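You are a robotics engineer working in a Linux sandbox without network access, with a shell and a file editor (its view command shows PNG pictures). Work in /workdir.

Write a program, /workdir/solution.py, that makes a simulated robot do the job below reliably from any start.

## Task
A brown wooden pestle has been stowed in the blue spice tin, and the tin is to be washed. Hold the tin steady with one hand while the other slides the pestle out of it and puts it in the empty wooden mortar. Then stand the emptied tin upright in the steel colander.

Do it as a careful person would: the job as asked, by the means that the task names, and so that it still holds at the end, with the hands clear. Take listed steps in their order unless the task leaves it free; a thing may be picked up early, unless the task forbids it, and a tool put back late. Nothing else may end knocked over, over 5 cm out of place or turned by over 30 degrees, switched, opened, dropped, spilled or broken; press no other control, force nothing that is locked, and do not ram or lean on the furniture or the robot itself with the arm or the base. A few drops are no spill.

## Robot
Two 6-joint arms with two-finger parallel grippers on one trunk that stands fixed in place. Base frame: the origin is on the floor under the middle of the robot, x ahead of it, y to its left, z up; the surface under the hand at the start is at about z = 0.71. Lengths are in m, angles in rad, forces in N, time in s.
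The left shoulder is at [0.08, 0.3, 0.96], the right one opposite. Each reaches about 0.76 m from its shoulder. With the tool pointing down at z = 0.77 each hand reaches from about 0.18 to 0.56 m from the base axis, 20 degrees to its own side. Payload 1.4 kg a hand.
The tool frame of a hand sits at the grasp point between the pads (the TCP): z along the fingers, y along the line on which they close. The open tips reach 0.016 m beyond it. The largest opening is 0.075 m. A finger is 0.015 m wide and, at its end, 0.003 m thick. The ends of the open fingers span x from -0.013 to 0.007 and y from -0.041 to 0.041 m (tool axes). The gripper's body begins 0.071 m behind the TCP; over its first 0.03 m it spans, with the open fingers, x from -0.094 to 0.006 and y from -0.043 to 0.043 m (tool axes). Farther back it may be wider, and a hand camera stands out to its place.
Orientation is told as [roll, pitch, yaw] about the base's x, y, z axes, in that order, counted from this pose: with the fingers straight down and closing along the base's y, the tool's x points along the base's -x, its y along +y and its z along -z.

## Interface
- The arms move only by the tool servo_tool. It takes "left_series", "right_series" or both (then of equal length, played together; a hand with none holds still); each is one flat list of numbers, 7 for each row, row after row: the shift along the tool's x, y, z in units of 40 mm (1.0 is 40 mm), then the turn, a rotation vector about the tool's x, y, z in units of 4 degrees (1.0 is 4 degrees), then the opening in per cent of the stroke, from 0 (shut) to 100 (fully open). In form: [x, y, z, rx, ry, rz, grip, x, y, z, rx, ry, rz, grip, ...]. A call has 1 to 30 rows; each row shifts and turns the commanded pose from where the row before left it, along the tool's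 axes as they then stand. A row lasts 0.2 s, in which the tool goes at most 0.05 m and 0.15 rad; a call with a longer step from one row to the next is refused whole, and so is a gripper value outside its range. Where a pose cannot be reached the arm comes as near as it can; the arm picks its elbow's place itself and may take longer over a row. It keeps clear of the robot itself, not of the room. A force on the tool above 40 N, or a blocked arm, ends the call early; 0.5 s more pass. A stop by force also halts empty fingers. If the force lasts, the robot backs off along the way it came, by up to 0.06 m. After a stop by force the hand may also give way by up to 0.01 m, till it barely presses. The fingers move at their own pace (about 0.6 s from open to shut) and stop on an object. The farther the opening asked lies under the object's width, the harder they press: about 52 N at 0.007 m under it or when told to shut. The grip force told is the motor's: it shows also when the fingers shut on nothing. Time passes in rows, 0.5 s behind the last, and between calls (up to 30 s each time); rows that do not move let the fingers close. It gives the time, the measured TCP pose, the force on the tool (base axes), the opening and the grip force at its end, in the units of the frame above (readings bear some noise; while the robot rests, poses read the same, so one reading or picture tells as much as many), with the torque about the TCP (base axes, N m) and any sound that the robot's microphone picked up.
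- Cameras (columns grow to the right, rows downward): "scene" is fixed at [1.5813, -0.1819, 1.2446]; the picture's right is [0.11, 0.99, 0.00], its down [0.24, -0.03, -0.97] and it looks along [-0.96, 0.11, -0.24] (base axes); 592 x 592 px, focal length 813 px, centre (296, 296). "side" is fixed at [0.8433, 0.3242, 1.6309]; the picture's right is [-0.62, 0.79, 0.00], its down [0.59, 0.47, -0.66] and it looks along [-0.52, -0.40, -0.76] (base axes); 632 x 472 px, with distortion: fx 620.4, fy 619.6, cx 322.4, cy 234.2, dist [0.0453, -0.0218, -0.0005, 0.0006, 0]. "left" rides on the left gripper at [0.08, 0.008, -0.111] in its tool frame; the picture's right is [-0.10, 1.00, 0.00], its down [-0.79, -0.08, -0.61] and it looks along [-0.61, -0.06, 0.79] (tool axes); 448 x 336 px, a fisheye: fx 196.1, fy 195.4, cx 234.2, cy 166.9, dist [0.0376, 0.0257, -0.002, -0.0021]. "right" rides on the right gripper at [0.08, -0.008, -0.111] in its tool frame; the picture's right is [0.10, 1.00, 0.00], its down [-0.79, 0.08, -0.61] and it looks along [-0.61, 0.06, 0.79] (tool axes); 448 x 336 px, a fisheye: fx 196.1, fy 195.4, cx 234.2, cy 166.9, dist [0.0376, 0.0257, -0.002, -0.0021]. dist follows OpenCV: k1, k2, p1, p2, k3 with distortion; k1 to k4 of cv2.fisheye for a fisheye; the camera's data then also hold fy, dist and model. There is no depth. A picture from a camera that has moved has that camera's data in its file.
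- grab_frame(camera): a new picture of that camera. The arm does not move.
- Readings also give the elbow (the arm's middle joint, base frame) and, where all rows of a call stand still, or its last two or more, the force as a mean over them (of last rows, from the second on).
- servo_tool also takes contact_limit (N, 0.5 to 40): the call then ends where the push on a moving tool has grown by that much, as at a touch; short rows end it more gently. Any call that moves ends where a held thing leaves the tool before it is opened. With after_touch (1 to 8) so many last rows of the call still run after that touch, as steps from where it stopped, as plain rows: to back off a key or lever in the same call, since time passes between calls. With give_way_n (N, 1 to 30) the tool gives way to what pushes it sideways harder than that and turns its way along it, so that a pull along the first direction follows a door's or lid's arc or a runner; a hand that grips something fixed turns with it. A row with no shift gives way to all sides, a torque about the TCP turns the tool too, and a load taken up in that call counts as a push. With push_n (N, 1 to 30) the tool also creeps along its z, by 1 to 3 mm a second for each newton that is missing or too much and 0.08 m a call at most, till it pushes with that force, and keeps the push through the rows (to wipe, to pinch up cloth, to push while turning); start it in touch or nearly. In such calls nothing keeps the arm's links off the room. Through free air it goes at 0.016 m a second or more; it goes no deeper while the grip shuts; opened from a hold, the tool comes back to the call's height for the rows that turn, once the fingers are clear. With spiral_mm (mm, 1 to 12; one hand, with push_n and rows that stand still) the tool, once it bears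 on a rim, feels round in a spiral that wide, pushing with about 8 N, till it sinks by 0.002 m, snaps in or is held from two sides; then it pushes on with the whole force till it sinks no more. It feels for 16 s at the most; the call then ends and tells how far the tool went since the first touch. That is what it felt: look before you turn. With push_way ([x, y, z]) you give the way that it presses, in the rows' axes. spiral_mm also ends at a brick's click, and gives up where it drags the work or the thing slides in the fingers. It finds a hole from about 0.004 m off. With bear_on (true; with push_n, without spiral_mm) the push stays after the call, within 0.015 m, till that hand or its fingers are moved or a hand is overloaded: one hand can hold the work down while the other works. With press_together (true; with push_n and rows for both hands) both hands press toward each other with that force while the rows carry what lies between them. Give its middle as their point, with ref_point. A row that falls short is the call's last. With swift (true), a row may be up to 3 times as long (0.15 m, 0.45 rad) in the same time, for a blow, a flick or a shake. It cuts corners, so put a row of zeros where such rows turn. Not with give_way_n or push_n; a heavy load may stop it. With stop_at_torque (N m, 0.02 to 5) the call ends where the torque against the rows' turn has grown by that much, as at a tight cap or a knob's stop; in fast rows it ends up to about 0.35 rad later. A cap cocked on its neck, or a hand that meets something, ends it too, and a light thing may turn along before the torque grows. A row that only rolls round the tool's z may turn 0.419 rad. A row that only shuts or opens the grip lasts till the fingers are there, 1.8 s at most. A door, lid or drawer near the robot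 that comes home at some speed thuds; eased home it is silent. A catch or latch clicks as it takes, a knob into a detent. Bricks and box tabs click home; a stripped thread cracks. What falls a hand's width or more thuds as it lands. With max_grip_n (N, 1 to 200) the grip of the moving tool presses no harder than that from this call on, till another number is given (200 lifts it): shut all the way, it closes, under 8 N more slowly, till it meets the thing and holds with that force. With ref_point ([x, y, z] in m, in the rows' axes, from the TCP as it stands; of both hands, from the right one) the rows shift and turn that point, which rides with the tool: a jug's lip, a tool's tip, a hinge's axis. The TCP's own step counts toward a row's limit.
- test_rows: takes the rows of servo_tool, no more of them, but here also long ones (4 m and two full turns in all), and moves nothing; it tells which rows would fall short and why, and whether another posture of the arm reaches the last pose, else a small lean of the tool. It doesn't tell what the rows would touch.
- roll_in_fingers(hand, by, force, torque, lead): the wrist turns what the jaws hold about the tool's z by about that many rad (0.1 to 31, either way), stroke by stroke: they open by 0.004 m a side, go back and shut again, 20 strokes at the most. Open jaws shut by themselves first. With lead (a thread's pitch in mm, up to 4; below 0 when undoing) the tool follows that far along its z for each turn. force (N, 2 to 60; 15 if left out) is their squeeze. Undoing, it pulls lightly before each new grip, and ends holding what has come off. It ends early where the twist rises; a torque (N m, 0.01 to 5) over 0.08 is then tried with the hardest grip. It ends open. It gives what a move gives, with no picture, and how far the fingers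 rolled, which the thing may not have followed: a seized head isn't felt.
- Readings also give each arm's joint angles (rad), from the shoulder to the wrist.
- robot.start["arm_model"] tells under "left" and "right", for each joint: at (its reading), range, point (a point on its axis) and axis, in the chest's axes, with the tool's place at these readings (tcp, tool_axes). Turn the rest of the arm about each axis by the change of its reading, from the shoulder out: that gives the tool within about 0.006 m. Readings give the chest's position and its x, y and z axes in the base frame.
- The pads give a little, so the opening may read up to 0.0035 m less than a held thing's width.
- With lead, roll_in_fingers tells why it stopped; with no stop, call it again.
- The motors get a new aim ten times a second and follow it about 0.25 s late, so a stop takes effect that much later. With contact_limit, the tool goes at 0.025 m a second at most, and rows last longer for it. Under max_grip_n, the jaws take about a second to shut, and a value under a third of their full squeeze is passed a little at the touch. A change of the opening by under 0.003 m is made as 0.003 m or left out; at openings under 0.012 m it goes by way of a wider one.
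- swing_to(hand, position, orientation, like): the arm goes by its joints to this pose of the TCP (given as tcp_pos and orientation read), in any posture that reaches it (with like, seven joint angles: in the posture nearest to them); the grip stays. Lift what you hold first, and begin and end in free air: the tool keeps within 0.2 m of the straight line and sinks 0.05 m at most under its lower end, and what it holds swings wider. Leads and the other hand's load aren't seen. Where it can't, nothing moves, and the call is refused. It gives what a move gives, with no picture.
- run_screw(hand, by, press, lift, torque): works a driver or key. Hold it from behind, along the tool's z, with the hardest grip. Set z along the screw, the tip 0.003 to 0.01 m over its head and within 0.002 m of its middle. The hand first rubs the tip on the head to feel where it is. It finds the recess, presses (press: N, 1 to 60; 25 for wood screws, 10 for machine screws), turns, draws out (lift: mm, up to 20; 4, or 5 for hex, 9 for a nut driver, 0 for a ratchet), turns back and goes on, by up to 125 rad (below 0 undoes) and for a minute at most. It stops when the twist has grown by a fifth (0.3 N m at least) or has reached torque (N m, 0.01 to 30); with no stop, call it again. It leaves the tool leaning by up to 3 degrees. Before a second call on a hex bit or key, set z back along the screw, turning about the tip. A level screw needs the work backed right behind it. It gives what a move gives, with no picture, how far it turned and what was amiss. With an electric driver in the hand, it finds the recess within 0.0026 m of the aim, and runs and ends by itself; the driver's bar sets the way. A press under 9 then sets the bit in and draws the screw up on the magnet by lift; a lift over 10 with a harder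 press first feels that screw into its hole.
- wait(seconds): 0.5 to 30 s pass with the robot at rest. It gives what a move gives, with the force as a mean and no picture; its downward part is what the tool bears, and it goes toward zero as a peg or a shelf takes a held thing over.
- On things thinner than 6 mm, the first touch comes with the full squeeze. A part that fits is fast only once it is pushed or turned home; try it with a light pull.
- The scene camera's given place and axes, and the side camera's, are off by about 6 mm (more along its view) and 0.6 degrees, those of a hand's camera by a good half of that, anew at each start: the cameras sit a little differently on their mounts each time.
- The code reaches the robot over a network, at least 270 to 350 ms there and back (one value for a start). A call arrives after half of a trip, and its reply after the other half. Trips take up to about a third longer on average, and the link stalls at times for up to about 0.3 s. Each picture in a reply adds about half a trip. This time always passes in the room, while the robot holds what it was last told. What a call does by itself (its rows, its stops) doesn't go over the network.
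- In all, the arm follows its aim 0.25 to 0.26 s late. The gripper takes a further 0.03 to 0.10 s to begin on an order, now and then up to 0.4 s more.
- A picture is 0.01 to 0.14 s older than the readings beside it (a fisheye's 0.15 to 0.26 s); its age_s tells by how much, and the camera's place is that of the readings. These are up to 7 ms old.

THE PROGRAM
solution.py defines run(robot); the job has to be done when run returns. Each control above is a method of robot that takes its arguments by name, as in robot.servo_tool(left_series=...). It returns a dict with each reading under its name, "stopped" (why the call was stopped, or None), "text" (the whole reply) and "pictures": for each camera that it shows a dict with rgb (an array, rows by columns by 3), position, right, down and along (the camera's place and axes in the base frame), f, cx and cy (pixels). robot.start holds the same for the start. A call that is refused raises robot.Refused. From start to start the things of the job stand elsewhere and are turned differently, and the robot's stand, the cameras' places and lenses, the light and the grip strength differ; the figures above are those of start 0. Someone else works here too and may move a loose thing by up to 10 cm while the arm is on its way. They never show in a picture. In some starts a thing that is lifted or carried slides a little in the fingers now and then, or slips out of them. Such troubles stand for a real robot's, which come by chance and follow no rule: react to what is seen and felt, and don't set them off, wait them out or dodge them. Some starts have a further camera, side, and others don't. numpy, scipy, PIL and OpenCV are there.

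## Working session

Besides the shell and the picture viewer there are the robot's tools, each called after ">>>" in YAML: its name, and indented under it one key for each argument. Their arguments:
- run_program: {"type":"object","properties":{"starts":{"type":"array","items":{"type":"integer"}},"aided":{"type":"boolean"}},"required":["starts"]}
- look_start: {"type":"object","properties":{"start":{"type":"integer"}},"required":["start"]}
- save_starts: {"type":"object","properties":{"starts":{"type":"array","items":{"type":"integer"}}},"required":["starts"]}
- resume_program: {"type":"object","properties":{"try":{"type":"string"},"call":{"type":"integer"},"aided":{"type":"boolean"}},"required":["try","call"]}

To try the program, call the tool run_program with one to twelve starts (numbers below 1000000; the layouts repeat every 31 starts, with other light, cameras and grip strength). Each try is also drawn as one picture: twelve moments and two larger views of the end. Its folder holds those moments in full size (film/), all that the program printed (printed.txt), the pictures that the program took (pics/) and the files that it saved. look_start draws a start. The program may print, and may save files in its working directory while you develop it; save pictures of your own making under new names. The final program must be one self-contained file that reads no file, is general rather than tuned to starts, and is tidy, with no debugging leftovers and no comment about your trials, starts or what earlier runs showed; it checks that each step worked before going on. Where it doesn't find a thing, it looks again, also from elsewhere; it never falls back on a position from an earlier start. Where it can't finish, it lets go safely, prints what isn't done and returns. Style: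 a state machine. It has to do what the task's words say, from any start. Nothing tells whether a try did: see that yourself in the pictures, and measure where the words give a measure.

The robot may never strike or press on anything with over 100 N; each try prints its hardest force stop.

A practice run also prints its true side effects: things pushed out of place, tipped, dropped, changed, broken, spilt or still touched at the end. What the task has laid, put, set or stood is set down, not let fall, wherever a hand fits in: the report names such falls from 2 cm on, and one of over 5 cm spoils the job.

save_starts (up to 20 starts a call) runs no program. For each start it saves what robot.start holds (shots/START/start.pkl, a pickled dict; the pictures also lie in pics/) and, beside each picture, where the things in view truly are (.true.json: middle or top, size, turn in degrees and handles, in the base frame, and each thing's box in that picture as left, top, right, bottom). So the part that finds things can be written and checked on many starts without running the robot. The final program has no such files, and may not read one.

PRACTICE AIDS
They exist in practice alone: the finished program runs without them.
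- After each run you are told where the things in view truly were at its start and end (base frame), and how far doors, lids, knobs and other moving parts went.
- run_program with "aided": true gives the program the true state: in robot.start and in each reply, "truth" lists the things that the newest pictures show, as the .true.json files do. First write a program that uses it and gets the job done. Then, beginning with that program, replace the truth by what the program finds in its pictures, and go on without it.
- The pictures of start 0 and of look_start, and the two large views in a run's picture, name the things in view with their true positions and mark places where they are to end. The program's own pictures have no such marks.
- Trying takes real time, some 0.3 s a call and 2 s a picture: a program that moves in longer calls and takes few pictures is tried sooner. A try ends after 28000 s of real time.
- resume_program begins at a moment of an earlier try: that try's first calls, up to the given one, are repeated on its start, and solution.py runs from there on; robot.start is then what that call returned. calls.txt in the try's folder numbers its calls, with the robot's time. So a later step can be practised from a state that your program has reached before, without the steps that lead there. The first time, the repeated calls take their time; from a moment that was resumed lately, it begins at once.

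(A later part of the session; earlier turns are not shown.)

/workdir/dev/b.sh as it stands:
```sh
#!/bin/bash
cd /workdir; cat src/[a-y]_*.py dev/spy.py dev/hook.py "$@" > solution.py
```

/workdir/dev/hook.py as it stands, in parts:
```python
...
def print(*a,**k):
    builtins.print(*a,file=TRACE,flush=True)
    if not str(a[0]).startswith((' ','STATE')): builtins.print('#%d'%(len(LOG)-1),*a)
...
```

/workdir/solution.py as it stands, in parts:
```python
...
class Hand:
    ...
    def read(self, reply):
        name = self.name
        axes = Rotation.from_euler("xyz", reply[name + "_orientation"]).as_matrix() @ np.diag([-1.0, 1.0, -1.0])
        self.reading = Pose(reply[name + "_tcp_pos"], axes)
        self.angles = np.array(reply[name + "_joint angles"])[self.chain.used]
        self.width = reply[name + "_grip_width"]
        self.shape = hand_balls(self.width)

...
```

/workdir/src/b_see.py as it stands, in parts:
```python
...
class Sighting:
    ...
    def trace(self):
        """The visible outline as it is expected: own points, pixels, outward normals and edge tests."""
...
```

```bash
cd /workdir; cat src/g_job.py src/z_run.py dev/spy.py dev/hook.py
```

```text
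# ---------------------------------------------------------------- the job

def need(choice, otherwise):
    if choice is None:
        raise Trouble(otherwise)
    return choice


class Job:
    """The state machine: each state does one step, checks it and returns the next state."""
    SETBACKS = 8

    def __init__(self, robot):
        self.robot = robot
        self.left, self.right = self.hands = [Hand(robot, name) for name in HANDS]
        self.scene = Scene(robot, self.hands)
        self.plan = Planner(self.scene)
        self.mortar, self.colander, self.tin, self.pestle = self.scene.things
        self.lookouts = [((0.06, 0.0, 0.02), 0, 60), ((0.02, 0.1, 0.0), -35, 50), ((0.08, -0.12, 0.03), 10, 70)]
        self.tin_moves = 0

    def work(self):
        state, setbacks = self.survey, 0
        while state:
            try:
                state = state()
            except (Trouble, self.robot.Refused) as trouble:
                print(f"{state.__name__}: {trouble}")
                setbacks += 1
                state = self.recover if setbacks <= self.SETBACKS else self.give_up

    @property
    def pestle_done(self):
        return not self.pestle.holder and self.pestle.seen > Scene.FOUND and self.mortar.contains(self.pestle)

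    @property
    def tin_done(self):
        tin = self.tin
        return not tin.holder and tin.seen > Scene.FOUND and self.colander.contains(tin) and tin.pose.tilt < 8

    # ---- moves that the states share

    def run_along(self, hand, path):
        stopped = hand.follow(path)
        if hand.holds and not hand.grips(hand.holds):
            raise Trouble(f"the {hand.holds.name} slipped out of the {hand.name} hand")
        if stopped:
            raise Trouble(f"the {hand.name} hand was stopped: {stopped}")

    def travel(self, hand, goal):
        self.run_along(hand, self.plan.route(hand, goal))

    def move(self, hand, *goals, pace=0.01):
        self.run_along(hand, hand.line(goals, pace))

    def take(self, grip):
        """Closes in on a thing by sight and grips it."""
        hand, thing = grip.hand, grip.thing
        planned = grip.pose().p
        hand.failed.append(grip)
        hand.grip(thing.opening)
        self.travel(hand, grip.pose(grip.STANDOFF, grip.perch))
        steps = [(grip.STANDOFF, rise) for rise in (0.06, 0.0) if rise < grip.perch] + [(0.026, 0.0), (0.0, 0.0)]
        for back, rise in steps:
            self.scene.look(hand)
            if np.linalg.norm(grip.pose().p - planned) > 0.02 or thing.seen < Scene.FOUND:
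                raise Trouble(f"the {thing.name} is not where it was")
            self.move(hand, grip.pose(back, rise))
        for _ in range(3):
            self.scene.look(hand)
            if (abs(hand.pose.into(grip.pose().p)) < [0.005, 0.003, 0.004]).all():
                break
            self.move(hand, grip.pose())
        hand.grip(0.0, max_grip_n=thing.squeeze)
        self.scene.stir(thing)
        if not hand.grips(thing):
            raise Trouble(f"the {hand.name} hand missed the {thing.name}")
        hand.failed.pop()
        hand.holds, thing.holder = thing, hand
        self.scene.look(hand)

    def lift(self, thing):
        hand = thing.holder
        if not thing.carried:
            thing.put(thing.pose, hand)
            self.move(hand, hand.pose.shifted(0.035 * UP))
            self.scene.look(hand)

    def set_down(self, place):
        """Carries a thing over its place, lowers it by sight until it touches, and lets go."""
        thing, hand = place.thing, place.thing.holder
        self.travel(hand, place.pose(place.rise))
        for rise in [place.rise] + [rise for rise in (0.06, 0.018) if rise < place.rise]:
            self.scene.look(hand)
            off = place.pose().p - hand.pose.p
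            if np.hypot(off[0], off[1]) > 0.035:
                raise Trouble(f"the place for the {thing.name} is not where it was")
            self.move(hand, place.pose(rise))
        self.scene.look(hand)
        for _ in range(4):
            hand.follow(hand.line([place.pose(-0.012)], 0.004), contact_limit=5)
            if hand.pose.p[2] < place.pose().p[2] + 0.008:
                break
        self.let_go(hand)
        thing.put(thing.pose if place.vessel else Pose(thing.pose.p * [1, 1, 0] + place.foot * UP, place.R), place.vessel)

    def let_go(self, hand):
        if hand.opening < OPEN:
            hand.grip(OPEN)
        thing, hand.holds = hand.holds, None
        if thing:
            thing.put(thing.pose, None if thing.base is hand else thing.base)
            thing.holder = None

    def back_off(self, hand):
        """Opens a hand and takes it back from whatever is between its fingers."""
        self.let_go(hand)
        if min(thing.off_axis(hand.pose.p) for thing in (self.tin, self.pestle)) < 0.035:
            self.run_along(hand, self.plan.way_back(hand))

    def withdraw(self, hand):
        if span(hand.pose, hand.park) > 0.04:
            self.back_off(hand)
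            self.travel(hand, hand.park)

    # ---- states

    def survey(self):
        """Finds everything and picks the step that is due."""
        missing = self.scene.survey()
        tin, pestle = self.tin, self.pestle
        if missing:
            print("not found:", ", ".join(missing))
            return self.look_elsewhere if self.lookouts else self.give_up
        if pestle.holder:
            return self.draw_pestle if tin.contains(pestle) else self.place_pestle
        if pestle.base is tin:
            return self.bring_tin if tin.carried else self.grip_pestle if tin.holder is self.left else self.hold_tin
        if not self.pestle_done:
            return self.fetch_pestle
        if not self.tin_done:
            return self.place_tin if tin.carried else self.take_tin
        return self.finish

    def look_elsewhere(self):
        """Takes the free hands, and so their cameras, to other places high over the table."""
        shift, azimuth, pitch = self.lookouts.pop(0)
        for hand in self.hands:
            if not hand.holds:
                self.move(hand, hand.pose.shifted(max(0.0, 1.0 - hand.pose.p[2]) * UP), pace=0.025)
                self.travel(hand, Pose(hand.park.p + np.multiply(shift, (1, hand.side, 1)), pointing(hand.side * azimuth, pitch)))
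        return self.survey

    def hold_tin(self):
        self.withdraw(self.right)
        hold = self.plan.hold()
        if hold is None or hold.cost > 2.5:
            return self.bring_tin
        self.take(hold)
        return self.grip_pestle

    def grip_pestle(self):
        pull = self.plan.pull()
        if pull is None:
            self.withdraw(self.left)
            raise Trouble("the right hand cannot get at the pestle")
        self.take(pull)
        return self.draw_pestle

    def draw_pestle(self):
        """Slides the pestle up and out while the left hand holds the tin."""
        pestle, hand = self.pestle, self.right
        pestle.put(pestle.pose, hand)
        for _ in range(3):
            way = need(self.plan.draw(pestle.local.inverse(), hand.angles, 0.3), "the right hand cannot draw the pestle out")
            self.move(hand, *[pose for pose in way[:-1] if pose.p[2] > hand.pose.p[2]], way[-1], pace=0.012)
            self.scene.look(hand)
            if self.tin.pose.into(pestle.pose.p)[2] > self.tin.height + 0.022:
                return self.place_pestle
        raise Trouble("the pestle did not come clear of the tin")

    def fetch_pestle(self):
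        """Picks the pestle up from where it has fallen."""
        pestle = self.pestle
        self.withdraw(self.left)
        pick = self.plan.pick_pestle()
        if pick is None and pestle.pose.tilt > 70:
            pestle.pose = pestle.pose.then(Pose(pestle.height * UP, leaning(0, 180)))
            pick = self.plan.pick_pestle()
        self.take(need(pick, "the right hand cannot get at the pestle"))
        self.lift(pestle)
        return self.place_pestle

    def place_pestle(self):
        self.set_down(need(self.plan.in_mortar(), "the right hand cannot reach into the mortar"))
        hand = self.right
        self.move(hand, hand.pose.shifted(0.03 * (UP - hand.pose.axis)))
        self.withdraw(hand)
        return self.survey

    def take_tin(self):
        """Grips the tin anew, from above, so that the hand will fit into the colander with it."""
        carry = self.plan.carry()
        if carry is None:
            return self.bring_tin
        self.back_off(self.left)
        self.take(carry)
        self.lift(self.tin)
        return self.place_tin

    def place_tin(self):
        place = self.plan.in_colander() if self.tin.holder is self.left else None
        if place is None:
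            return self.bring_tin
        self.set_down(place)
        self.withdraw(self.left)
        return self.survey

    def bring_tin(self):
        """Stands the tin where the hands can get at it better."""
        self.tin_moves += 1
        if self.tin_moves > 3:
            return self.give_up
        if not self.tin.holder:
            for hand in self.hands:
                self.withdraw(hand)
            self.take(need(self.plan.pick_tin(), "no hand can get at the tin"))
        hand = self.tin.holder
        self.lift(self.tin)
        self.set_down(need(self.plan.handy_place(), "there is no better place for the tin"))
        self.withdraw(hand)
        return self.survey

    def recover(self):
        """Takes back the hands that hold nothing, so as to look afresh."""
        for hand in self.hands:
            if not (hand.holds and hand.grips(hand.holds)):
                self.let_go(hand)
                self.withdraw(hand)
        return self.survey

    def give_up(self):
        """Sets down what is carried, lets go and tells what is not done."""
        for hand in self.hands[::-1]:
            try:
                thing = hand.holds
                if thing and thing.carried and hand.grips(thing):
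                    self.set_down(need(self.plan.on_table(thing, self.plan.spots(), hand), "there is no free place"))
                self.withdraw(hand)
            except (Trouble, self.robot.Refused) as trouble:
                print(f"the {hand.name} hand stays where it is: {trouble}")
        if not self.pestle_done:
            print("Not done: the pestle is not in the mortar.")
        if not self.tin_done:
            print("Not done: the tin does not stand in the colander.")
        return None

    def finish(self):
        for hand in self.hands:
            self.withdraw(hand)
        print("Done: the pestle is in the mortar and the tin stands in the colander.")
        return None


def run(robot):
    Job(robot).work()

import pickle
LOG=[]
class Spy:
    def __init__(s,r): s.r=r; s.start=r.start; s.Refused=r.Refused; s.truth=r.start.get('truth'); LOG.append(('start',{},r.start))
    def __getattr__(s,n):
        f=getattr(s.r,n)
        def g(**k):
            r=f(**k); LOG.append((n,k,r)); s.truth=r.get('truth',s.truth); return r
        return g
    def true(s,n):
        for t in s.truth or []:
            if n in t['name'] and 'lid' not in t['name']: return t['centre'],t['tilt']
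def mm(v): return np.round(np.asarray(v)*1000,1)
def dg(R): return np.round(np.degrees(turn_of(R)),1)
def run_exp(robot):
    robot=Spy(robot)
    try: exp(robot)
    finally: pickle.dump(LOG,open('log.pkl','wb'))

import time,traceback,builtins
TRACE=open('trace.txt','w')
def print(*a,**k):
    builtins.print(*a,file=TRACE,flush=True)
    if not str(a[0]).startswith((' ','STATE')): builtins.print('#%d'%(len(LOG)-1),*a)
NAMES={'tin':'anise tin','pestle':'wooden pestle','mortar':'wooden mortar','colander':'colander'}
SPY=[None]; SNAP=[]
def _truth(t):
    for x in SPY[0].truth or []:
        if x['name']==NAMES[t.name]: return x
_refine=Scene.refine
def refine(self,views):
    SNAP.append(dict(n=len(LOG),cams=list(views),things={t.name:(t.pose and (t.pose.p,t.pose.R),t.stirred,t.base and t.base.name) for t in self.things},
        bodies={n:(v.body.p,v.body.R,v.body.spread,v.mount.p,v.mount.R) for n,v in views.items()},balls=np.vstack([h.balls() for h in self.hands])))
    _refine(self,views); out=[]
    SNAP[-1]['after']=dict(things={t.name:t.pose and (t.pose.p,t.pose.R) for t in self.things},bodies={n:(v.body.p,v.body.R) for n,v in views.items()})
    for t in self.things:
        if not t.pose: continue
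        x=_truth(t); c=t.pose.out([0,0,t.height/2])
        s='%s %.2f'%(t.name[:3],t.seen)
        if x: s+=' e%s'%(np.round(1000*(c-x['centre'])).astype(int).tolist())+(' t%.0f/%d'%(t.pose.tilt,x['tilt']) if t.name in('tin','pestle') else '')
        else: s+=' %s t%.0f'%(np.round(1000*c).astype(int).tolist(),t.pose.tilt)
        if t.carried: s+=' ih%s'%np.round(1000*t.local.into(np.zeros(3))).astype(int).tolist()
        out.append(s)
    print('  #%d look'%(len(LOG)-1),' | '.join(out),*['%s%s%s'%(h.name[0],np.round(1000*h.error.p).astype(int).tolist(),dg(h.error.R).tolist()) for h in self.hands if h.name in views])
Scene.refine=refine
_follow=Hand.follow
def follow(self,path,**o):
    st=_follow(self,path,**o); G=self.true(self.chain.forward(path[-1])[0]); r=LOG[-1][2]
    print('  #%d %s n%d at'%(len(LOG)-1,self.name[0],len(path)),np.round(self.pose.p,3),'miss',mm(G.into(self.pose.p)),dg(G.R.T@self.pose.R),'F',r[self.name+'_wrist_force'],'w',self.width,st or '')
    return st
Hand.follow=follow
_take=Job.take
def take(self,g,*a,**k):
    print(' take',g.thing.name,g.hand.name,'h',round(g.height,3),'az',g.azimuth,'pitch',g.pitch,'cost %.2f'%g.cost); _take(self,g,*a,**k); print(' took',g.hand.width,LOG[-4][2].get(g.hand.name+'_grasp_force'))
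Job.take=take
_sd=Job.set_down
def sd(self,p):
    print(' place',p.thing.name,np.round(p.foot,3),'az',p.azimuth,'lean',round(heading(p.R[:,2])),'cost %.2f'%p.cost); _sd(self,p)
Job.set_down=sd
for _n in [n for n in vars(Job) if n in('survey','hold_tin','grip_pestle','draw_pestle','place_pestle','regrip_tin','take_tin','place_tin','bring_tin','recover','finish','fetch_pestle','give_up','look_elsewhere','raise_tin')]:
    def _w(n,f):
        def g(self):
            print('STATE',n,'#%d'%(len(LOG)-1),'cpu %.0f'%time.process_time()); return f(self)
        g.__name__=n; setattr(Job,n,g)
    _w(_n,getattr(Job,_n))
def run(robot):
    robot=Spy(robot); SPY[0]=robot
    try: Job(robot).work()
    except Exception: print(traceback.format_exc()[-700:])
    finally: pickle.dump(LOG,open('log.pkl','wb')); pickle.dump(SNAP,open('snap.pkl','wb'))
import sys
```

```bash
cd /workdir; bash dev/b.sh; python -c "import ast;ast.parse(open('solution.py').read())"
```

```text
(no output)
```

>>> run_program:
  starts: [5,7,18,20,23,24,25,26,27,28,29,30]
  aided: true

```text
start 5: the program ran to its end; ended at 177 s after 143 calls; force stops 0; side effects: none; picture: runs/013_start5/film.png
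truly, at the start (base frame, m): anise tin middle [0.63, 0.0, 0.79], turned -90.0 degrees; wooden pestle middle [0.63, 0.0, 0.826], turned -90.0 degrees; wooden mortar middle [0.613, -0.217, 0.761], turned 99.0 degrees; colander middle [0.488, 0.232, 0.772], turned 2.0 degrees; tin lid middle [0.51, -0.4, 0.72], turned -90.0 degrees; wind guard middle [0.5, -0.715, 0.809], turned -90.0 degrees; clay pot middle [0.495, -0.735, 0.844], turned -115.0 degrees
truly, at the end (base frame, m): anise tin middle [0.491, 0.231, 0.812], turned -88.0 degrees; wooden pestle middle [0.578, -0.214, 0.818], turned -147.0 degrees; wooden mortar middle [0.613, -0.217, 0.761], turned 99.0 degrees; colander middle [0.488, 0.232, 0.772], turned 2.0 degrees; tin lid middle [0.51, -0.4, 0.72], turned -90.0 degrees
#143 Done: the pestle is in the mortar and the tin stands in the colander.

start 7: the program ran to its end; ended at 234 s after 156 calls; force stops 0; side effects: none; picture: runs/013_start7/film.png
truly, at the start (base frame, m): anise tin middle [0.636, 0.0, 0.79], turned -90.0 degrees; wooden pestle middle [0.636, 0.0, 0.826], turned -90.0 degrees; wooden mortar middle [0.492, -0.195, 0.761], turned 126.0 degrees; colander middle [0.499, 0.331, 0.772], turned 136.0 degrees; tin lid middle [0.516, -0.4, 0.72], turned -90.0 degrees; wind guard middle [0.5, -0.715, 0.809], turned -90.0 degrees; clay pot middle [0.495, -0.735, 0.844], turned -115.0 degrees
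truly, at the end (base frame, m): anise tin middle [0.5, 0.329, 0.812], turned -67.0 degrees; wooden pestle middle [0.482, -0.229, 0.817], turned -108.0 degrees; wooden mortar middle [0.492, -0.195, 0.761], turned 126.0 degrees; colander middle [0.499, 0.331, 0.772], turned 136.0 degrees; tin lid middle [0.516, -0.4, 0.72], turned -90.0 degrees
#44 grip_pestle: the right hand was stopped: row 1 (row 1: the arm would meet the other arm; short by 0.016 m and 0.017 rad)
#156 Done: the pestle is in the mortar and the tin stands in the colander.

start 18: the program ran to its end; ended at 185 s after 140 calls; force stops 0; side effects: none; picture: runs/013_start18/film.png
truly, at the start (base frame, m): anise tin middle [0.59, -0.045, 0.79], turned -90.0 degrees; wooden pestle middle [0.59, -0.045, 0.826], turned -90.0 degrees; wooden mortar middle [0.625, -0.352, 0.761], turned -101.0 degrees; colander middle [0.529, 0.312, 0.772], turned 95.0 degrees; tin lid middle [0.47, -0.445, 0.72], turned -90.0 degrees; jar lid middle [0.815, -0.287, 0.785], turned -20.0 degrees; bottle cap middle [0.824, -0.387, 0.902], turned -90.0 degrees; wind guard middle [0.5, -0.715, 0.809], turned -90.0 degrees; sugar jar middle [0.814, -0.287, 0.746], turned -20.0 degrees; jar lid middle [0.819, -0.198, 0.785], turned -80.0 degrees; fish sauce bottle middle [0.824, -0.387, 0.81], turned -90.0 degrees; clay pot middle [0.495, -0.735, 0.844], turned -115.0 degrees
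truly, at the end (base frame, m): anise tin middle [0.536, 0.318, 0.812], turned -59.0 degrees; wooden pestle middle [0.607, -0.383, 0.819], turned -136.0 degrees; wooden mortar middle [0.625, -0.352, 0.761], turned -101.0 degrees; colander middle [0.529, 0.312, 0.772], turned 95.0 degrees; tin lid middle [0.47, -0.445, 0.72], turned -90.0 degrees
#140 Done: the pestle is in the mortar and the tin stands in the colander.

start 20: the program ran to its end; ended at 185 s after 143 calls; force stops 0; side effects: none; picture: runs/013_start20/film.png
truly, at the start (base frame, m): anise tin middle [0.6, 0.0, 0.79], turned -90.0 degrees; wooden pestle middle [0.6, 0.0, 0.826], turned -90.0 degrees; wooden mortar middle [0.629, -0.225, 0.761], turned -134.0 degrees; colander middle [0.49, 0.333, 0.772], turned -21.0 degrees; tin lid middle [0.48, -0.4, 0.72], turned -90.0 degrees; wind guard middle [0.45, -0.715, 0.809], turned -90.0 degrees; clay pot middle [0.445, -0.735, 0.844], turned -115.0 degrees; bottle cap middle [0.834, -0.342, 0.902], turned -90.0 degrees; jar lid middle [0.825, -0.242, 0.785], turned -20.0 degrees
truly, at the end (base frame, m): anise tin middle [0.495, 0.331, 0.812], turned -63.0 degrees; wooden pestle middle [0.606, -0.252, 0.818], turned -75.0 degrees; wooden mortar middle [0.629, -0.225, 0.761], turned -134.0 degrees; colander middle [0.49, 0.333, 0.772], turned -21.0 degrees; tin lid middle [0.48, -0.4, 0.72], turned -90.0 degrees
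#143 Done: the pestle is in the mortar and the tin stands in the colander.

start 23: the program ran to its end; ended at 174 s after 135 calls; force stops 0; side effects: none; picture: runs/013_start23/film.png
truly, at the start (base frame, m): anise tin middle [0.59, -0.018, 0.79], turned -90.0 degrees; wooden pestle middle [0.59, -0.018, 0.826], turned -90.0 degrees; wooden mortar middle [0.511, -0.283, 0.761], turned -176.0 degrees; colander middle [0.55, 0.212, 0.772], turned -90.0 degrees; tin lid middle [0.47, -0.418, 0.72], turned -90.0 degrees; wind guard middle [0.5, -0.665, 0.809], turned -90.0 degrees; clay pot middle [0.495, -0.685, 0.844], turned -115.0 degrees; gas stove middle [0.499, -0.713, 0.76], turned -90.0 degrees; jar lid middle [0.815, -0.26, 0.785], turned -20.0 degrees; bottle cap middle [0.824, -0.36, 0.902], turned -90.0 degrees; sugar jar middle [0.814, -0.26, 0.746], turned -20.0 degrees; fish sauce bottle middle [0.824, -0.36, 0.81], turned -90.0 degrees
truly, at the end (base frame, m): anise tin middle [0.553, 0.209, 0.812], turned -81.0 degrees; wooden pestle middle [0.492, -0.313, 0.818], turned -122.0 degrees; wooden mortar middle [0.511, -0.283, 0.761], turned -176.0 degrees; colander middle [0.55, 0.212, 0.772], turned -90.0 degrees; tin lid middle [0.47, -0.418, 0.72], turned -90.0 degrees
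#135 Done: the pestle is in the mortar and the tin stands in the colander.

start 24: the program ran to its end; ended at 185 s after 145 calls; force stops 0; side effects: none; picture: runs/013_start24/film.png
truly, at the start (base frame, m): anise tin middle [0.596, 0.0, 0.79], turned -90.0 degrees; wooden pestle middle [0.596, 0.0, 0.826], turned -90.0 degrees; wooden mortar middle [0.567, -0.228, 0.761], turned 123.0 degrees; colander middle [0.437, 0.302, 0.772], turned -126.0 degrees; tin lid middle [0.476, -0.4, 0.72], turned -90.0 degrees; wind guard middle [0.45, -0.715, 0.809], turned -90.0 degrees; bottle cap middle [0.83, -0.342, 0.902], turned -90.0 degrees; jar lid middle [0.821, -0.242, 0.785], turned -20.0 degrees; clay pot middle [0.445, -0.735, 0.844], turned -115.0 degrees; fish sauce bottle middle [0.83, -0.342, 0.81], turned -90.0 degrees; sugar jar middle [0.82, -0.242, 0.746], turned -20.0 degrees
truly, at the end (base frame, m): anise tin middle [0.444, 0.299, 0.812], turned -69.0 degrees; wooden pestle middle [0.552, -0.259, 0.818], turned -102.0 degrees; wooden mortar middle [0.567, -0.228, 0.761], turned 123.0 degrees; colander middle [0.437, 0.302, 0.772], turned -126.0 degrees; tin lid middle [0.476, -0.4, 0.72], turned -90.0 degrees
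#145 Done: the pestle is in the mortar and the tin stands in the colander.

start 25: the program ran to its end; ended at 189 s after 137 calls; force stops 0; side effects: none; picture: runs/013_start25/film.png
truly, at the start (base frame, m): anise tin middle [0.519, 0.05, 0.79], turned -90.0 degrees; wooden pestle middle [0.519, 0.05, 0.826], turned -90.0 degrees; wooden mortar middle [0.598, -0.224, 0.761], turned -82.0 degrees; colander middle [0.467, 0.39, 0.772], turned -90.0 degrees; tin lid middle [0.399, -0.35, 0.72], turned -90.0 degrees; bottle cap middle [0.753, -0.292, 0.902], turned -90.0 degrees; fish sauce bottle middle [0.753, -0.292, 0.81], turned -90.0 degrees; jar lid middle [0.744, -0.192, 0.785], turned -20.0 degrees; wind guard middle [0.5, -0.665, 0.809], turned -90.0 degrees; sugar jar middle [0.743, -0.192, 0.746], turned -20.0 degrees; clay pot middle [0.495, -0.685, 0.844], turned -115.0 degrees; jar lid middle [0.748, -0.103, 0.785], turned -80.0 degrees; gas stove middle [0.499, -0.713, 0.76], turned -90.0 degrees; salt jar middle [0.748, -0.102, 0.746], turned -80.0 degrees
truly, at the end (base frame, m): anise tin middle [0.471, 0.393, 0.812], turned -50.0 degrees; wooden pestle middle [0.587, -0.258, 0.818], turned -171.0 degrees; wooden mortar middle [0.598, -0.224, 0.761], turned -82.0 degrees; colander middle [0.467, 0.39, 0.772], turned -90.0 degrees; tin lid middle [0.399, -0.35, 0.72], turned -90.0 degrees
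#137 Done: the pestle is in the mortar and the tin stands in the colander.

start 26: the program ran to its end; ended at 192 s after 146 calls; force stops 0; side effects: none; picture: runs/013_start26/film.png
truly, at the start (base frame, m): anise tin middle [0.59, -0.067, 0.79], turned -90.0 degrees; wooden pestle middle [0.59, -0.067, 0.826], turned -90.0 degrees; wooden mortar middle [0.55, -0.307, 0.761], turned 79.0 degrees; colander middle [0.502, 0.212, 0.772], turned 90.0 degrees; tin lid middle [0.47, -0.467, 0.72], turned -90.0 degrees; jar lid middle [0.815, -0.309, 0.785], turned -20.0 degrees; wind guard middle [0.5, -0.715, 0.809], turned -90.0 degrees; jar lid middle [0.819, -0.22, 0.785], turned -80.0 degrees; bottle cap middle [0.824, -0.409, 0.902], turned -90.0 degrees; sugar jar middle [0.814, -0.309, 0.746], turned -20.0 degrees; clay pot middle [0.495, -0.735, 0.844], turned -115.0 degrees
truly, at the end (base frame, m): anise tin middle [0.501, 0.211, 0.812], turned -81.0 degrees; wooden pestle middle [0.525, -0.33, 0.818], turned -58.0 degrees; wooden mortar middle [0.55, -0.307, 0.761], turned 80.0 degrees; colander middle [0.502, 0.212, 0.772], turned 90.0 degrees; tin lid middle [0.47, -0.467, 0.72], turned -90.0 degrees
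#146 Done: the pestle is in the mortar and the tin stands in the colander.

start 27: the program ran to its end; ended at 190 s after 140 calls; force stops 0; side effects: none; picture: runs/013_start27/film.png
truly, at the start (base frame, m): anise tin middle [0.574, -0.05, 0.79], turned -90.0 degrees; wooden pestle middle [0.574, -0.05, 0.826], turned -90.0 degrees; wooden mortar middle [0.556, -0.252, 0.761], turned -151.0 degrees; colander middle [0.456, 0.266, 0.772], turned 140.0 degrees; tin lid middle [0.454, -0.45, 0.72], turned -90.0 degrees; jar lid middle [0.799, -0.292, 0.785], turned -20.0 degrees; bottle cap middle [0.808, -0.392, 0.902], turned -90.0 degrees; sugar jar middle [0.798, -0.292, 0.746], turned -20.0 degrees; jar lid middle [0.803, -0.203, 0.785], turned -80.0 degrees; fish sauce bottle middle [0.808, -0.392, 0.81], turned -90.0 degrees; salt jar middle [0.803, -0.202, 0.746], turned -80.0 degrees
truly, at the end (base frame, m): anise tin middle [0.459, 0.264, 0.812], turned -62.0 degrees; wooden pestle middle [0.534, -0.28, 0.818], turned -63.0 degrees; wooden mortar middle [0.556, -0.252, 0.761], turned -152.0 degrees; colander middle [0.456, 0.266, 0.772], turned 140.0 degrees; tin lid middle [0.454, -0.45, 0.72], turned -90.0 degrees
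#140 Done: the pestle is in the mortar and the tin stands in the colander.

start 28: the program ran to its end; ended at 174 s after 136 calls; force stops 0; side effects: none; picture: runs/013_start28/film.png
truly, at the start (base frame, m): anise tin middle [0.59, -0.095, 0.79], turned -90.0 degrees; wooden pestle middle [0.59, -0.095, 0.826], turned -90.0 degrees; wooden mortar middle [0.643, -0.349, 0.761], turned 62.0 degrees; colander middle [0.468, 0.172, 0.772], turned 171.0 degrees
truly, at the end (base frame, m): anise tin middle [0.471, 0.17, 0.812], turned -88.0 degrees; wooden pestle middle [0.617, -0.371, 0.817], turned -136.0 degrees; wooden mortar middle [0.643, -0.349, 0.761], turned 62.0 degrees; colander middle [0.468, 0.172, 0.772], turned 171.0 degrees; tin lid middle [0.47, -0.495, 0.72], turned -90.0 degrees
#136 Done: the pestle is in the mortar and the tin stands in the colander.

start 29: the program ran to its end; ended at 190 s after 143 calls; force stops 0; side effects: none; picture: runs/013_start29/film.png
truly, at the start (base frame, m): anise tin middle [0.59, -0.073, 0.79], turned -90.0 degrees; wooden pestle middle [0.59, -0.073, 0.826], turned -90.0 degrees; wooden mortar middle [0.62, -0.209, 0.761], turned 173.0 degrees; colander middle [0.49, 0.208, 0.772], turned 102.0 degrees; tin lid middle [0.47, -0.473, 0.72], turned -90.0 degrees; jar lid middle [0.815, -0.315, 0.785], turned -20.0 degrees; wind guard middle [0.5, -0.715, 0.809], turned -90.0 degrees; jar lid middle [0.819, -0.226, 0.785], turned -80.0 degrees; sugar jar middle [0.814, -0.315, 0.746], turned -20.0 degrees; bottle cap middle [0.824, -0.415, 0.902], turned -90.0 degrees; clay pot middle [0.495, -0.735, 0.844], turned -115.0 degrees
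truly, at the end (base frame, m): anise tin middle [0.494, 0.206, 0.812], turned -74.0 degrees; wooden pestle middle [0.599, -0.236, 0.818], turned -71.0 degrees; wooden mortar middle [0.62, -0.209, 0.761], turned 173.0 degrees; colander middle [0.49, 0.208, 0.772], turned 103.0 degrees; tin lid middle [0.47, -0.473, 0.72], turned -90.0 degrees
#143 Done: the pestle is in the mortar and the tin stands in the colander.

start 30: the program ran to its end; ended at 185 s after 143 calls; force stops 0; side effects: none; picture: runs/013_start30/film.png
truly, at the start (base frame, m): anise tin middle [0.59, -0.015, 0.79], turned -90.0 degrees; wooden pestle middle [0.59, -0.015, 0.826], turned -90.0 degrees; wooden mortar middle [0.654, -0.189, 0.761], turned 174.0 degrees; colander middle [0.548, 0.273, 0.772], turned -89.0 degrees; tin lid middle [0.47, -0.415, 0.72], turned -90.0 degrees; wind guard middle [0.5, -0.665, 0.809], turned -90.0 degrees; clay pot middle [0.495, -0.685, 0.844], turned -115.0 degrees; gas stove middle [0.499, -0.713, 0.76], turned -90.0 degrees; bottle cap middle [0.824, -0.357, 0.902], turned -90.0 degrees; jar lid middle [0.815, -0.257, 0.785], turned -20.0 degrees; fish sauce bottle middle [0.824, -0.357, 0.81], turned -90.0 degrees; sugar jar middle [0.814, -0.257, 0.746], turned -20.0 degrees
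truly, at the end (base frame, m): anise tin middle [0.554, 0.271, 0.812], turned -67.0 degrees; wooden pestle middle [0.629, -0.214, 0.817], turned -89.0 degrees; wooden mortar middle [0.654, -0.189, 0.761], turned 174.0 degrees; colander middle [0.548, 0.273, 0.772], turned -89.0 degrees; tin lid middle [0.47, -0.415, 0.72], turned -90.0 degrees
#143 Done: the pestle is in the mortar and the tin stands in the colander.
```

View /workdir/runs/013_start5/film.png

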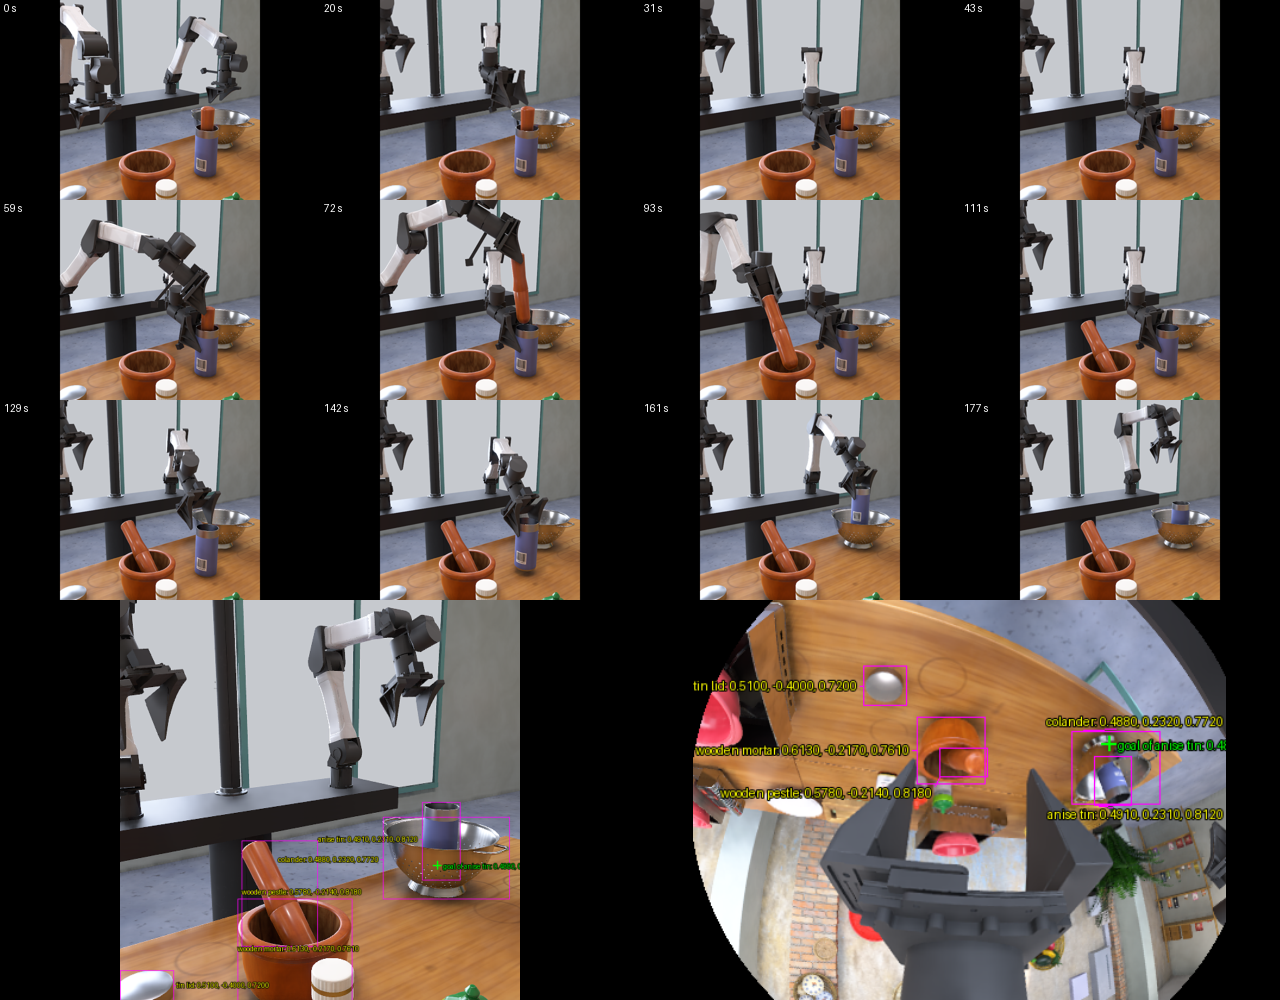

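```bash
cd /workdir; cut -c1-260 runs/013_start5/trace.txt | tail -42; grep -h took runs/013_*/trace.txt | tr '\n' ' '
```

```text
  #75 look mor 0.42 e[2, -4, 0] | col 0.61 e[5, -5, -2] | tin 0.60 e[1, -3, -1] t0/0 | pes 0.51 e[3, -4, 1] t34/35 ih[-9, -16, 209] r[-15, -1, -9][-6.4, -3.1, 1.5]
  #76 r n7 at [ 0.498 -0.212  0.956] miss [1.2 4.5 1.6] [0. 0. 0.] F [-0.4, 0.2, 1.1] w 0.0411 
  #79 look mor 0.41 e[2, -4, 0] | col 0.61 e[4, -5, -2] | tin 0.59 e[1, -3, -1] t0/0 | pes 0.62 e[3, -2, -3] t39/39 ih[-7, -8, 214] r[-12, 3, -9][-9.3, -1.9, -0.7]
  #80 r n4 at [ 0.5   -0.216  0.921] miss [1.  0.2 1.2] [ 0.4 -0.1 -0.3] F [-0.4, 0.3, -0.2] w 0.0411 
  #83 look mor 0.43 e[3, -3, 0] | col 0.62 e[4, -5, -2] | tin 0.61 e[0, -3, -1] t0/0 | pes 0.56 e[2, -2, -4] t38/38 ih[-7, -7, 214] r[-12, 4, -9][-9.2, -2.0, -0.6]
  #84 r n8 at [ 0.503 -0.214  0.898] miss [-4.9  4.4  2.5] [-0.4 -0.6  0.7] F [-0.6, 0.2, 0.0] w 0.0411 stopped in row 8 (right hand): the force on the tool changed by as much as was asked; the commanded pose now lies on the row's line, as far along as the too
  #86 r n5 at [ 0.476 -0.203  0.93 ] miss [-2.6  0.1  0.6] [-0.2 -0.1  0.5] F [3.9, 1.1, -2.6] w 0.075 
  #87 r n25 at [ 0.301 -0.318  1.049] miss [-1.1  1.7  1.1] [0.3 0.9 0.2] F [-2.0, -0.3, -1.5] w 0.075 
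STATE survey #87 cpu 22
  #91 look mor 0.55 e[2, -3, 0] | col 0.59 e[4, -6, -2] | tin 0.63 e[1, -4, 0] t0/0 | pes 0.54 e[-1, 0, -5] t47/50 l[6, 0, -15][-0.6, 1.8, 0.5] r[1, 0, -5][-3.2, -1.6, 4.3]
STATE take_tin #91 cpu 23
  #93 l n6 at [ 0.571 -0.002  0.807] miss [10.  -1.  -0.6] [0.2 0.6 0.9] F [4.3, -3.1, -4.0] w 0.075 
 take tin left h 0.125 az -10 pitch 45 cost 0.21
  #95 l n26 at [0.593 0.007 0.897] miss [-2.4  2.1 -2.6] [ 0.3 -0.2 -0.2] F [-9.9, 5.4, -0.6] w 0.075 
  #98 look mor 0.51 e[2, -3, 0] | col 0.41 e[4, -5, -2] | tin 0.72 e[1, -4, 0] t0/0 | pes 0.67 e[-1, 0, -5] t47/50 l[5, -1, -6][0.8, 2.4, 1.5]
  #99 l n4 at [0.592 0.003 0.875] miss [-1.3 -2.2 -1. ] [ 0.  -0.3  0.1] F [5.1, -4.2, 2.5] w 0.075 
  #102 look mor 0.48 e[2, -3, 0] | col 0.38 e[4, -6, -2] | tin 0.70 e[1, -4, 0] t0/0 | pes 0.64 e[0, 0, -5] t47/50 l[3, -1, -8][1.2, 3.0, 1.8]
  #103 l n3 at [0.608 0.002 0.855] miss [ 1.7 -0.3 -0. ] [-0.1  0.   0.1] F [-5.0, 1.7, 0.4] w 0.075 
  #106 look mor 0.46 e[2, -3, 1] | col 0.41 e[4, -6, -2] | tin 0.72 e[1, -4, 0] t0/0 | pes 0.64 e[0, 0, -5] t47/50 l[3, -1, -6][1.0, 3.2, 1.6]
  #107 l n3 at [ 0.628 -0.001  0.839] miss [-1.2 -0.5 -0.3] [ 0.2 -0.1 -0.1] F [-12.9, 7.3, 0.5] w 0.075 
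  #110 look mor 0.43 e[2, -4, 1] | col 0.46 e[5, -6, -2] | tin 0.74 e[1, -4, 0] t0/0 | pes 0.69 e[0, 0, -5] t47/50 l[4, -1, -6][1.1, 3.1, 0.9]
  #114 look mor 0.42 e[2, -4, 1] | col 0.45 e[5, -6, -2] | tin 0.74 e[1, -4, 0] t0/0 | pes 0.68 e[0, 0, -5] t47/50 l[4, -1, -6][1.1, 3.2, 0.8]
 took 0.0704 33.1
  #115 l n4 at [0.625 0.001 0.861] miss [12.1  2.2  6.5] [-0.4  1.6  0.4] F [-1.0, -0.5, -2.9] w 0.0704 
  #118 look mor 0.47 e[2, -4, 1] | col 0.38 e[4, -6, -2] | tin 0.75 e[1, -4, 0] t3/2 ih[-2, 0, 130] | pes 0.65 e[0, 0, -5] t47/50 l[3, -2, -7][1.3, 2.8, 1.1]
STATE place_tin #118 cpu 27
 place tin [0.    0.    0.022] az -10 lean 0 cost 0.09
  #120 l n31 at [0.486 0.226 0.986] miss [ 3.6 -1.  -2.7] [ 0.5  0.3 -0.4] F [-0.6, 0.5, 1.7] w 0.0695 
  #123 look mor 0.51 e[2, -4, 1] | col 0.47 e[4, -7, -2] | tin 0.71 e[2, -2, -4] t4/3 ih[0, 0, 129] | pes 0.68 e[0, 0, -5] t47/50 l[4, -1, -9][-1.0, 3.4, 2.3]
  #124 l n2 at [0.493 0.225 0.985] miss [ 0.8 -0.   0.8] [-0.3 -0.1 -0.1] F [-3.3, 1.2, -2.9] w 0.0695 
  #127 look mor 0.51 e[2, -3, 1] | col 0.47 e[4, -7, -2] | tin 0.70 e[3, -4, -4] t0/1 ih[1, 0, 129] | pes 0.69 e[0, 0, -5] t47/50 l[4, -1, -9][-1.0, 3.4, 2.7]
  #128 l n7 at [0.495 0.224 0.923] miss [-3.  -1.1 -0.8] [ 0.   0.  -0.1] F [0.5, -0.2, 0.7] w 0.0695 
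  #131 look mor 0.50 e[2, -3, 1] | col 0.56 e[4, -7, -2] | tin 0.75 e[3, -5, -10] t0/1 ih[0, 0, 130] | pes 0.71 e[0, 0, -5] t47/50 l[3, -4, -14][-1.2, 2.2, 2.3]
  #132 l n4 at [0.492 0.224 0.879] miss [-0.5 -1.3  0.8] [-0.   0.   0.2] F [0.3, -0.7, 1.3] w 0.0695 
  #135 look mor 0.49 e[2, -3, 1] | col 0.57 e[4, -7, -2] | tin 0.76 e[3, -6, -10] t0/1 ih[0, 0, 130] | pes 0.70 e[0, 0, -5] t47/50 l[3, -4, -14][-1.1, 2.0, 2.4]
  #136 l n8 at [0.493 0.224 0.852] miss [-2.5 -0.5 -0.3] [-0.  -0.3  0.1] F [0.5, -1.3, 2.6] w 0.0695 
  #138 l n6 at [0.457 0.231 0.895] miss [-5.9 -0.  -1.2] [-0.1 -1.7 -0. ] F [4.2, -2.2, -0.4] w 0.075 
  #139 l n13 at [0.299 0.319 1.05 ] miss [ 1.2 -0.8 -0.5] [ 0.  -0.1  0.2] F [0.7, -1.3, -2.4] w 0.075 
STATE survey #139 cpu 30
  #143 look mor 0.59 e[3, -2, 1] | col 0.66 e[5, -5, -2] | tin 0.79 e[4, -6, -9] t1/0 | pes 0.55 e[1, 4, -6] t48/50 l[7, -5, -14][-1.0, 2.3, 2.6] r[3, 1, -6][-3.3, -1.3, 4.5]
STATE finish #143 cpu 32
Done: the pestle is in the mortar and the tin stands in the colander.
 took 0.067 37.9  took 0.0411 51.0  took 0.0687 38.6  took 0.0671 36.2  took 0.0415 52.1  took 0.0668 36.1  took 0.0715 33.3  took 0.0405 54.5  took 0.068 32.7  took 0.0714 32.6  took 0.041 54.6  took 0.0675 32.8  took 0.07 33.2  took 0.04 55.3  took 0.0686 32.8  took 0.0714 34.1  took 0.0406 55.7  took 0.0666 33.5  took 0.0713 32.7  took 0.0407 55.3  took 0.068 36.5  took 0.0695 37.2  took 0.0407 54.7  took 0.0664 32.9  took 0.0669 34.9  took 0.0414 60.1  took 0.0671 34.5  took 0.0712 39.9  took 0.0413 50.1  took 0.0686 39.4  took 0.0715 33.1  took 0.0411 54.9  took 0.0704 33.1  took 0.0681 38.4  took 0.0403 56.7  took 0.0702 37.8 
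```

```bash
cd /workdir; cut -c1-330 runs/012_start5/trace.txt | grep -n -A14 "STATE place_tin" | head -40; cat dev/replay.py; cat dev/x8.py; ls shots/0 shots/0/pics
```

```text
65:STATE place_tin #110 cpu 26
66- place tin [0.    0.    0.022] az -10 lean 0 cost 0.10
67-  #111 l n31 at [0.598 0.043 1.019] miss [-115.8 -161.8   78.9] [ 2.9 -5.1  2.6] F [-2.7, 1.4, -0.4] w 0.0414 stopped in row 11 (left hand): the held thing left the tool; the commanded pose is now the measured one
68-place_tin: the tin slipped out of the left hand
69-STATE recover #111 cpu 27
70-  #113 l n6 at [0.557 0.054 1.054] miss [-1.3  0.2  0. ] [ 0.1 -0.2  0. ] F [9.4, -4.9, 3.5] w 0.075 
71-  #114 l n19 at [0.3   0.32  1.052] miss [-0.7  0.1 -2.5] [-0.2 -0.7  0.3] F [3.1, -1.2, 4.1] w 0.075 
72-STATE survey #114 cpu 28
73-  #118 look mor 0.56 e[1, -2, 0] | col 0.71 e[3, -5, -2] | tin 0.16 e[26, 33, 45] t0/91 | pes 0.55 e[-3, -3, -6] t46/50 l[6, -5, -13][-1.2, 2.7, 2.5] r[4, 1, -3][-3.3, -1.4, 4.7]
74-  #118 look mor 0.55 e[2, -2, 0] | col 0.71 e[3, -5, -2] | tin 0.09 e[4, -47, 47] t47/91 | pes 0.55 e[-2, -3, -7] t46/50 l[7, -5, -13][-1.3, 2.7, 2.5] r[5, 1, -3][-3.4, -1.4, 4.7]
75-  #118 look mor 0.56 e[2, -2, 0] | col 0.71 e[3, -5, -2] | tin 0.15 e[24, 29, 45] t0/91 | pes 0.54 e[-2, -3, -7] t46/50 l[7, -5, -13][-1.2, 2.7, 2.6] r[5, 1, -3][-3.4, -1.4, 4.7]
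76-  #118 look mor 0.55 e[2, -2, 0] | col 0.70 e[3, -6, -2] | tin 0.61 e[9, 9, -1] t90/91 | pes 0.56 e[-2, -3, -7] t46/50 l[7, -5, -11][-1.3, 3.1, 2.5] r[5, 1, -3][-3.4, -1.4, 4.7]
77-STATE take_tin #118 cpu 37
78-STATE bring_tin #118 cpu 37
79-bring_tin: no hand can get at the tin
from lib import *
class End(BaseException): pass
class Replay:
    class Refused(Exception): pass
    def __init__(s,run):
        s.L=pickle.load(open(glob.glob('/workdir/runs/%s*/log.pkl'%run)[0],'rb')); s.start=s.L[0][2]; s.i=0; s.stop=10**9
    def __getattr__(s,n):
        def g(**k):
            if n=='test_rows' and (s.i+1>=len(s.L) or s.L[s.i+1][0]!=n): return {'text':'every row is in reach'}
            s.i+=1
            while s.i<len(s.L) and s.L[s.i][0]=='test_rows' and n!='test_rows': s.i+=1
            if s.i>=len(s.L) or s.i>s.stop: raise End()
            if s.L[s.i][0]!=n: print('replay differs at',s.i,s.L[s.i][0],n); raise End()
            return s.L[s.i][2]
        return g
def truth(L,i,name):
    for j in range(i,-1,-1):
        for x in L[j][2].get('truth') or []:
            if x['name']==name: return x
def snapviews(run,n):
    """views and sightings of the look that ended with call n, as fitted"""
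    d=glob.glob('/workdir/runs/%s*/'%run)[0]; L=pickle.load(open(d+'log.pkl','rb')); S=[s for s in pickle.load(open(d+'snap.pkl','rb')) if s['n']==n+1][-1]
    V={}
    for j,c in enumerate(S['cams']):
        pic=L[n-len(S['cams'])+1+j][2]['pictures'][c]; b=S['bodies'][c]
        V[c]=View(pic,Body(Pose(*S['after']['bodies'][c]),0,0),Pose(b[3],b[4])); V[c].hide_behind(S['balls'])
    T={};sights=[]
    m,c=Mortar(),Colander(); ti=Tin(m,c)
    for t in(m,c,ti,Pestle(ti,m,c)):
        if S['after']['things'][t.name] is None: continue
        t.pose=Pose(*S['after']['things'][t.name]); T[t.name]=t
        for v in V.values():
            s=Sighting(v,t,Body(t.pose,0,0),0.01); s.measure(3); sights.append(s)
    return V,T,sights,L
from replay import *
import os
run=sys.argv[1]; ims=[]
for n in map(int,sys.argv[2:]):
    V,T,S,L=snapviews(run,n)
    row_=[]
    for c,v in V.items():
        im=draw(v,S,2)
        if c in('scene','side'):
            p=v.project(T[os.environ.get('T','pestle')].pose.out([0,0,0.1]))*2; x,y=int(np.clip(p[0]-280,0,im.shape[1]-560)),int(np.clip(p[1]-280,0,im.shape[0]-560)); im=im[y:y+560,x:x+560]
        else: im=cv2.resize(im,(746,560),interpolation=cv2.INTER_AREA)
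        row_.append(im)
    ims.append(np.hstack(row_))
w=max(i.shape[1] for i in ims)
cv2.imwrite('m1.png',np.vstack([np.pad(i,((0,0),(0,w-i.shape[1]),(0,0))) for i in ims]))
shots/0:
pics
start.pkl

shots/0/pics:
000_left.json
000_left.png
000_left.true.json
000_right.json
000_right.png
000_right.true.json
000_scene.json
000_scene.png
000_scene.true.json
000_side.json
000_side.png
000_side.true.json
```

```bash
cd /workdir/dev; cat > slides.py <<'EOF'
# true in-hand motion between consecutive looks, from the traces
import re,sys,glob
for f in sorted(glob.glob('../runs/01[023]_*/trace.txt')):
    out=[]; last={}
    for l in open(f):
        if l.startswith(' take'): last={}
        for m in re.finditer(r'(tin|pes) [\d.]+ e\[[^\]]*\] t(\d+)/(\d+) ih\[(-?\d+), (-?\d+), (-?\d+)\]',l):
            n=m[1]; z=int(m[6])
            last.setdefault(n,[]).append(z)
            if len(last[n])>1 and abs(last[n][-1]-last[n][-2])>=4: out.append('%s %s %d->%d'%(l.split()[0],n,last[n][-2],z))
    if out: print(f.split('/')[2],out)
EOF
python slides.py
```

```text
010_start12 ['#126 tin 132->141']
010_start13 ['#78 pes 205->209']
010_start14 ['#116 tin 125->134']
010_start17 ['#63 pes 210->214']
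010_start3 ['#112 tin 153->163']
012_start11 ['#117 tin 153->163']
012_start16 ['#39 pes 0->4']
012_start2 ['#123 tin 130->140']
012_start21 ['#146 tin 128->135']
012_start5 ['#63 pes 211->215']
012_start7 ['#132 tin 124->133']
013_start20 ['#71 pes 212->217', '#131 tin 127->133']
013_start23 ['#68 pes 212->217', '#123 tin 127->131']
013_start24 ['#125 tin 156->161']
013_start28 ['#116 tin 129->141', '#120 tin 141->165', '#124 tin 165->173']
013_start30 ['#71 pes 210->214']
013_start5 ['#67 pes 211->207', '#71 pes 207->214', '#75 pes 214->209', '#79 pes 209->214']
013_start7 ['#79 pes 210->206', '#136 tin 145->150']
```

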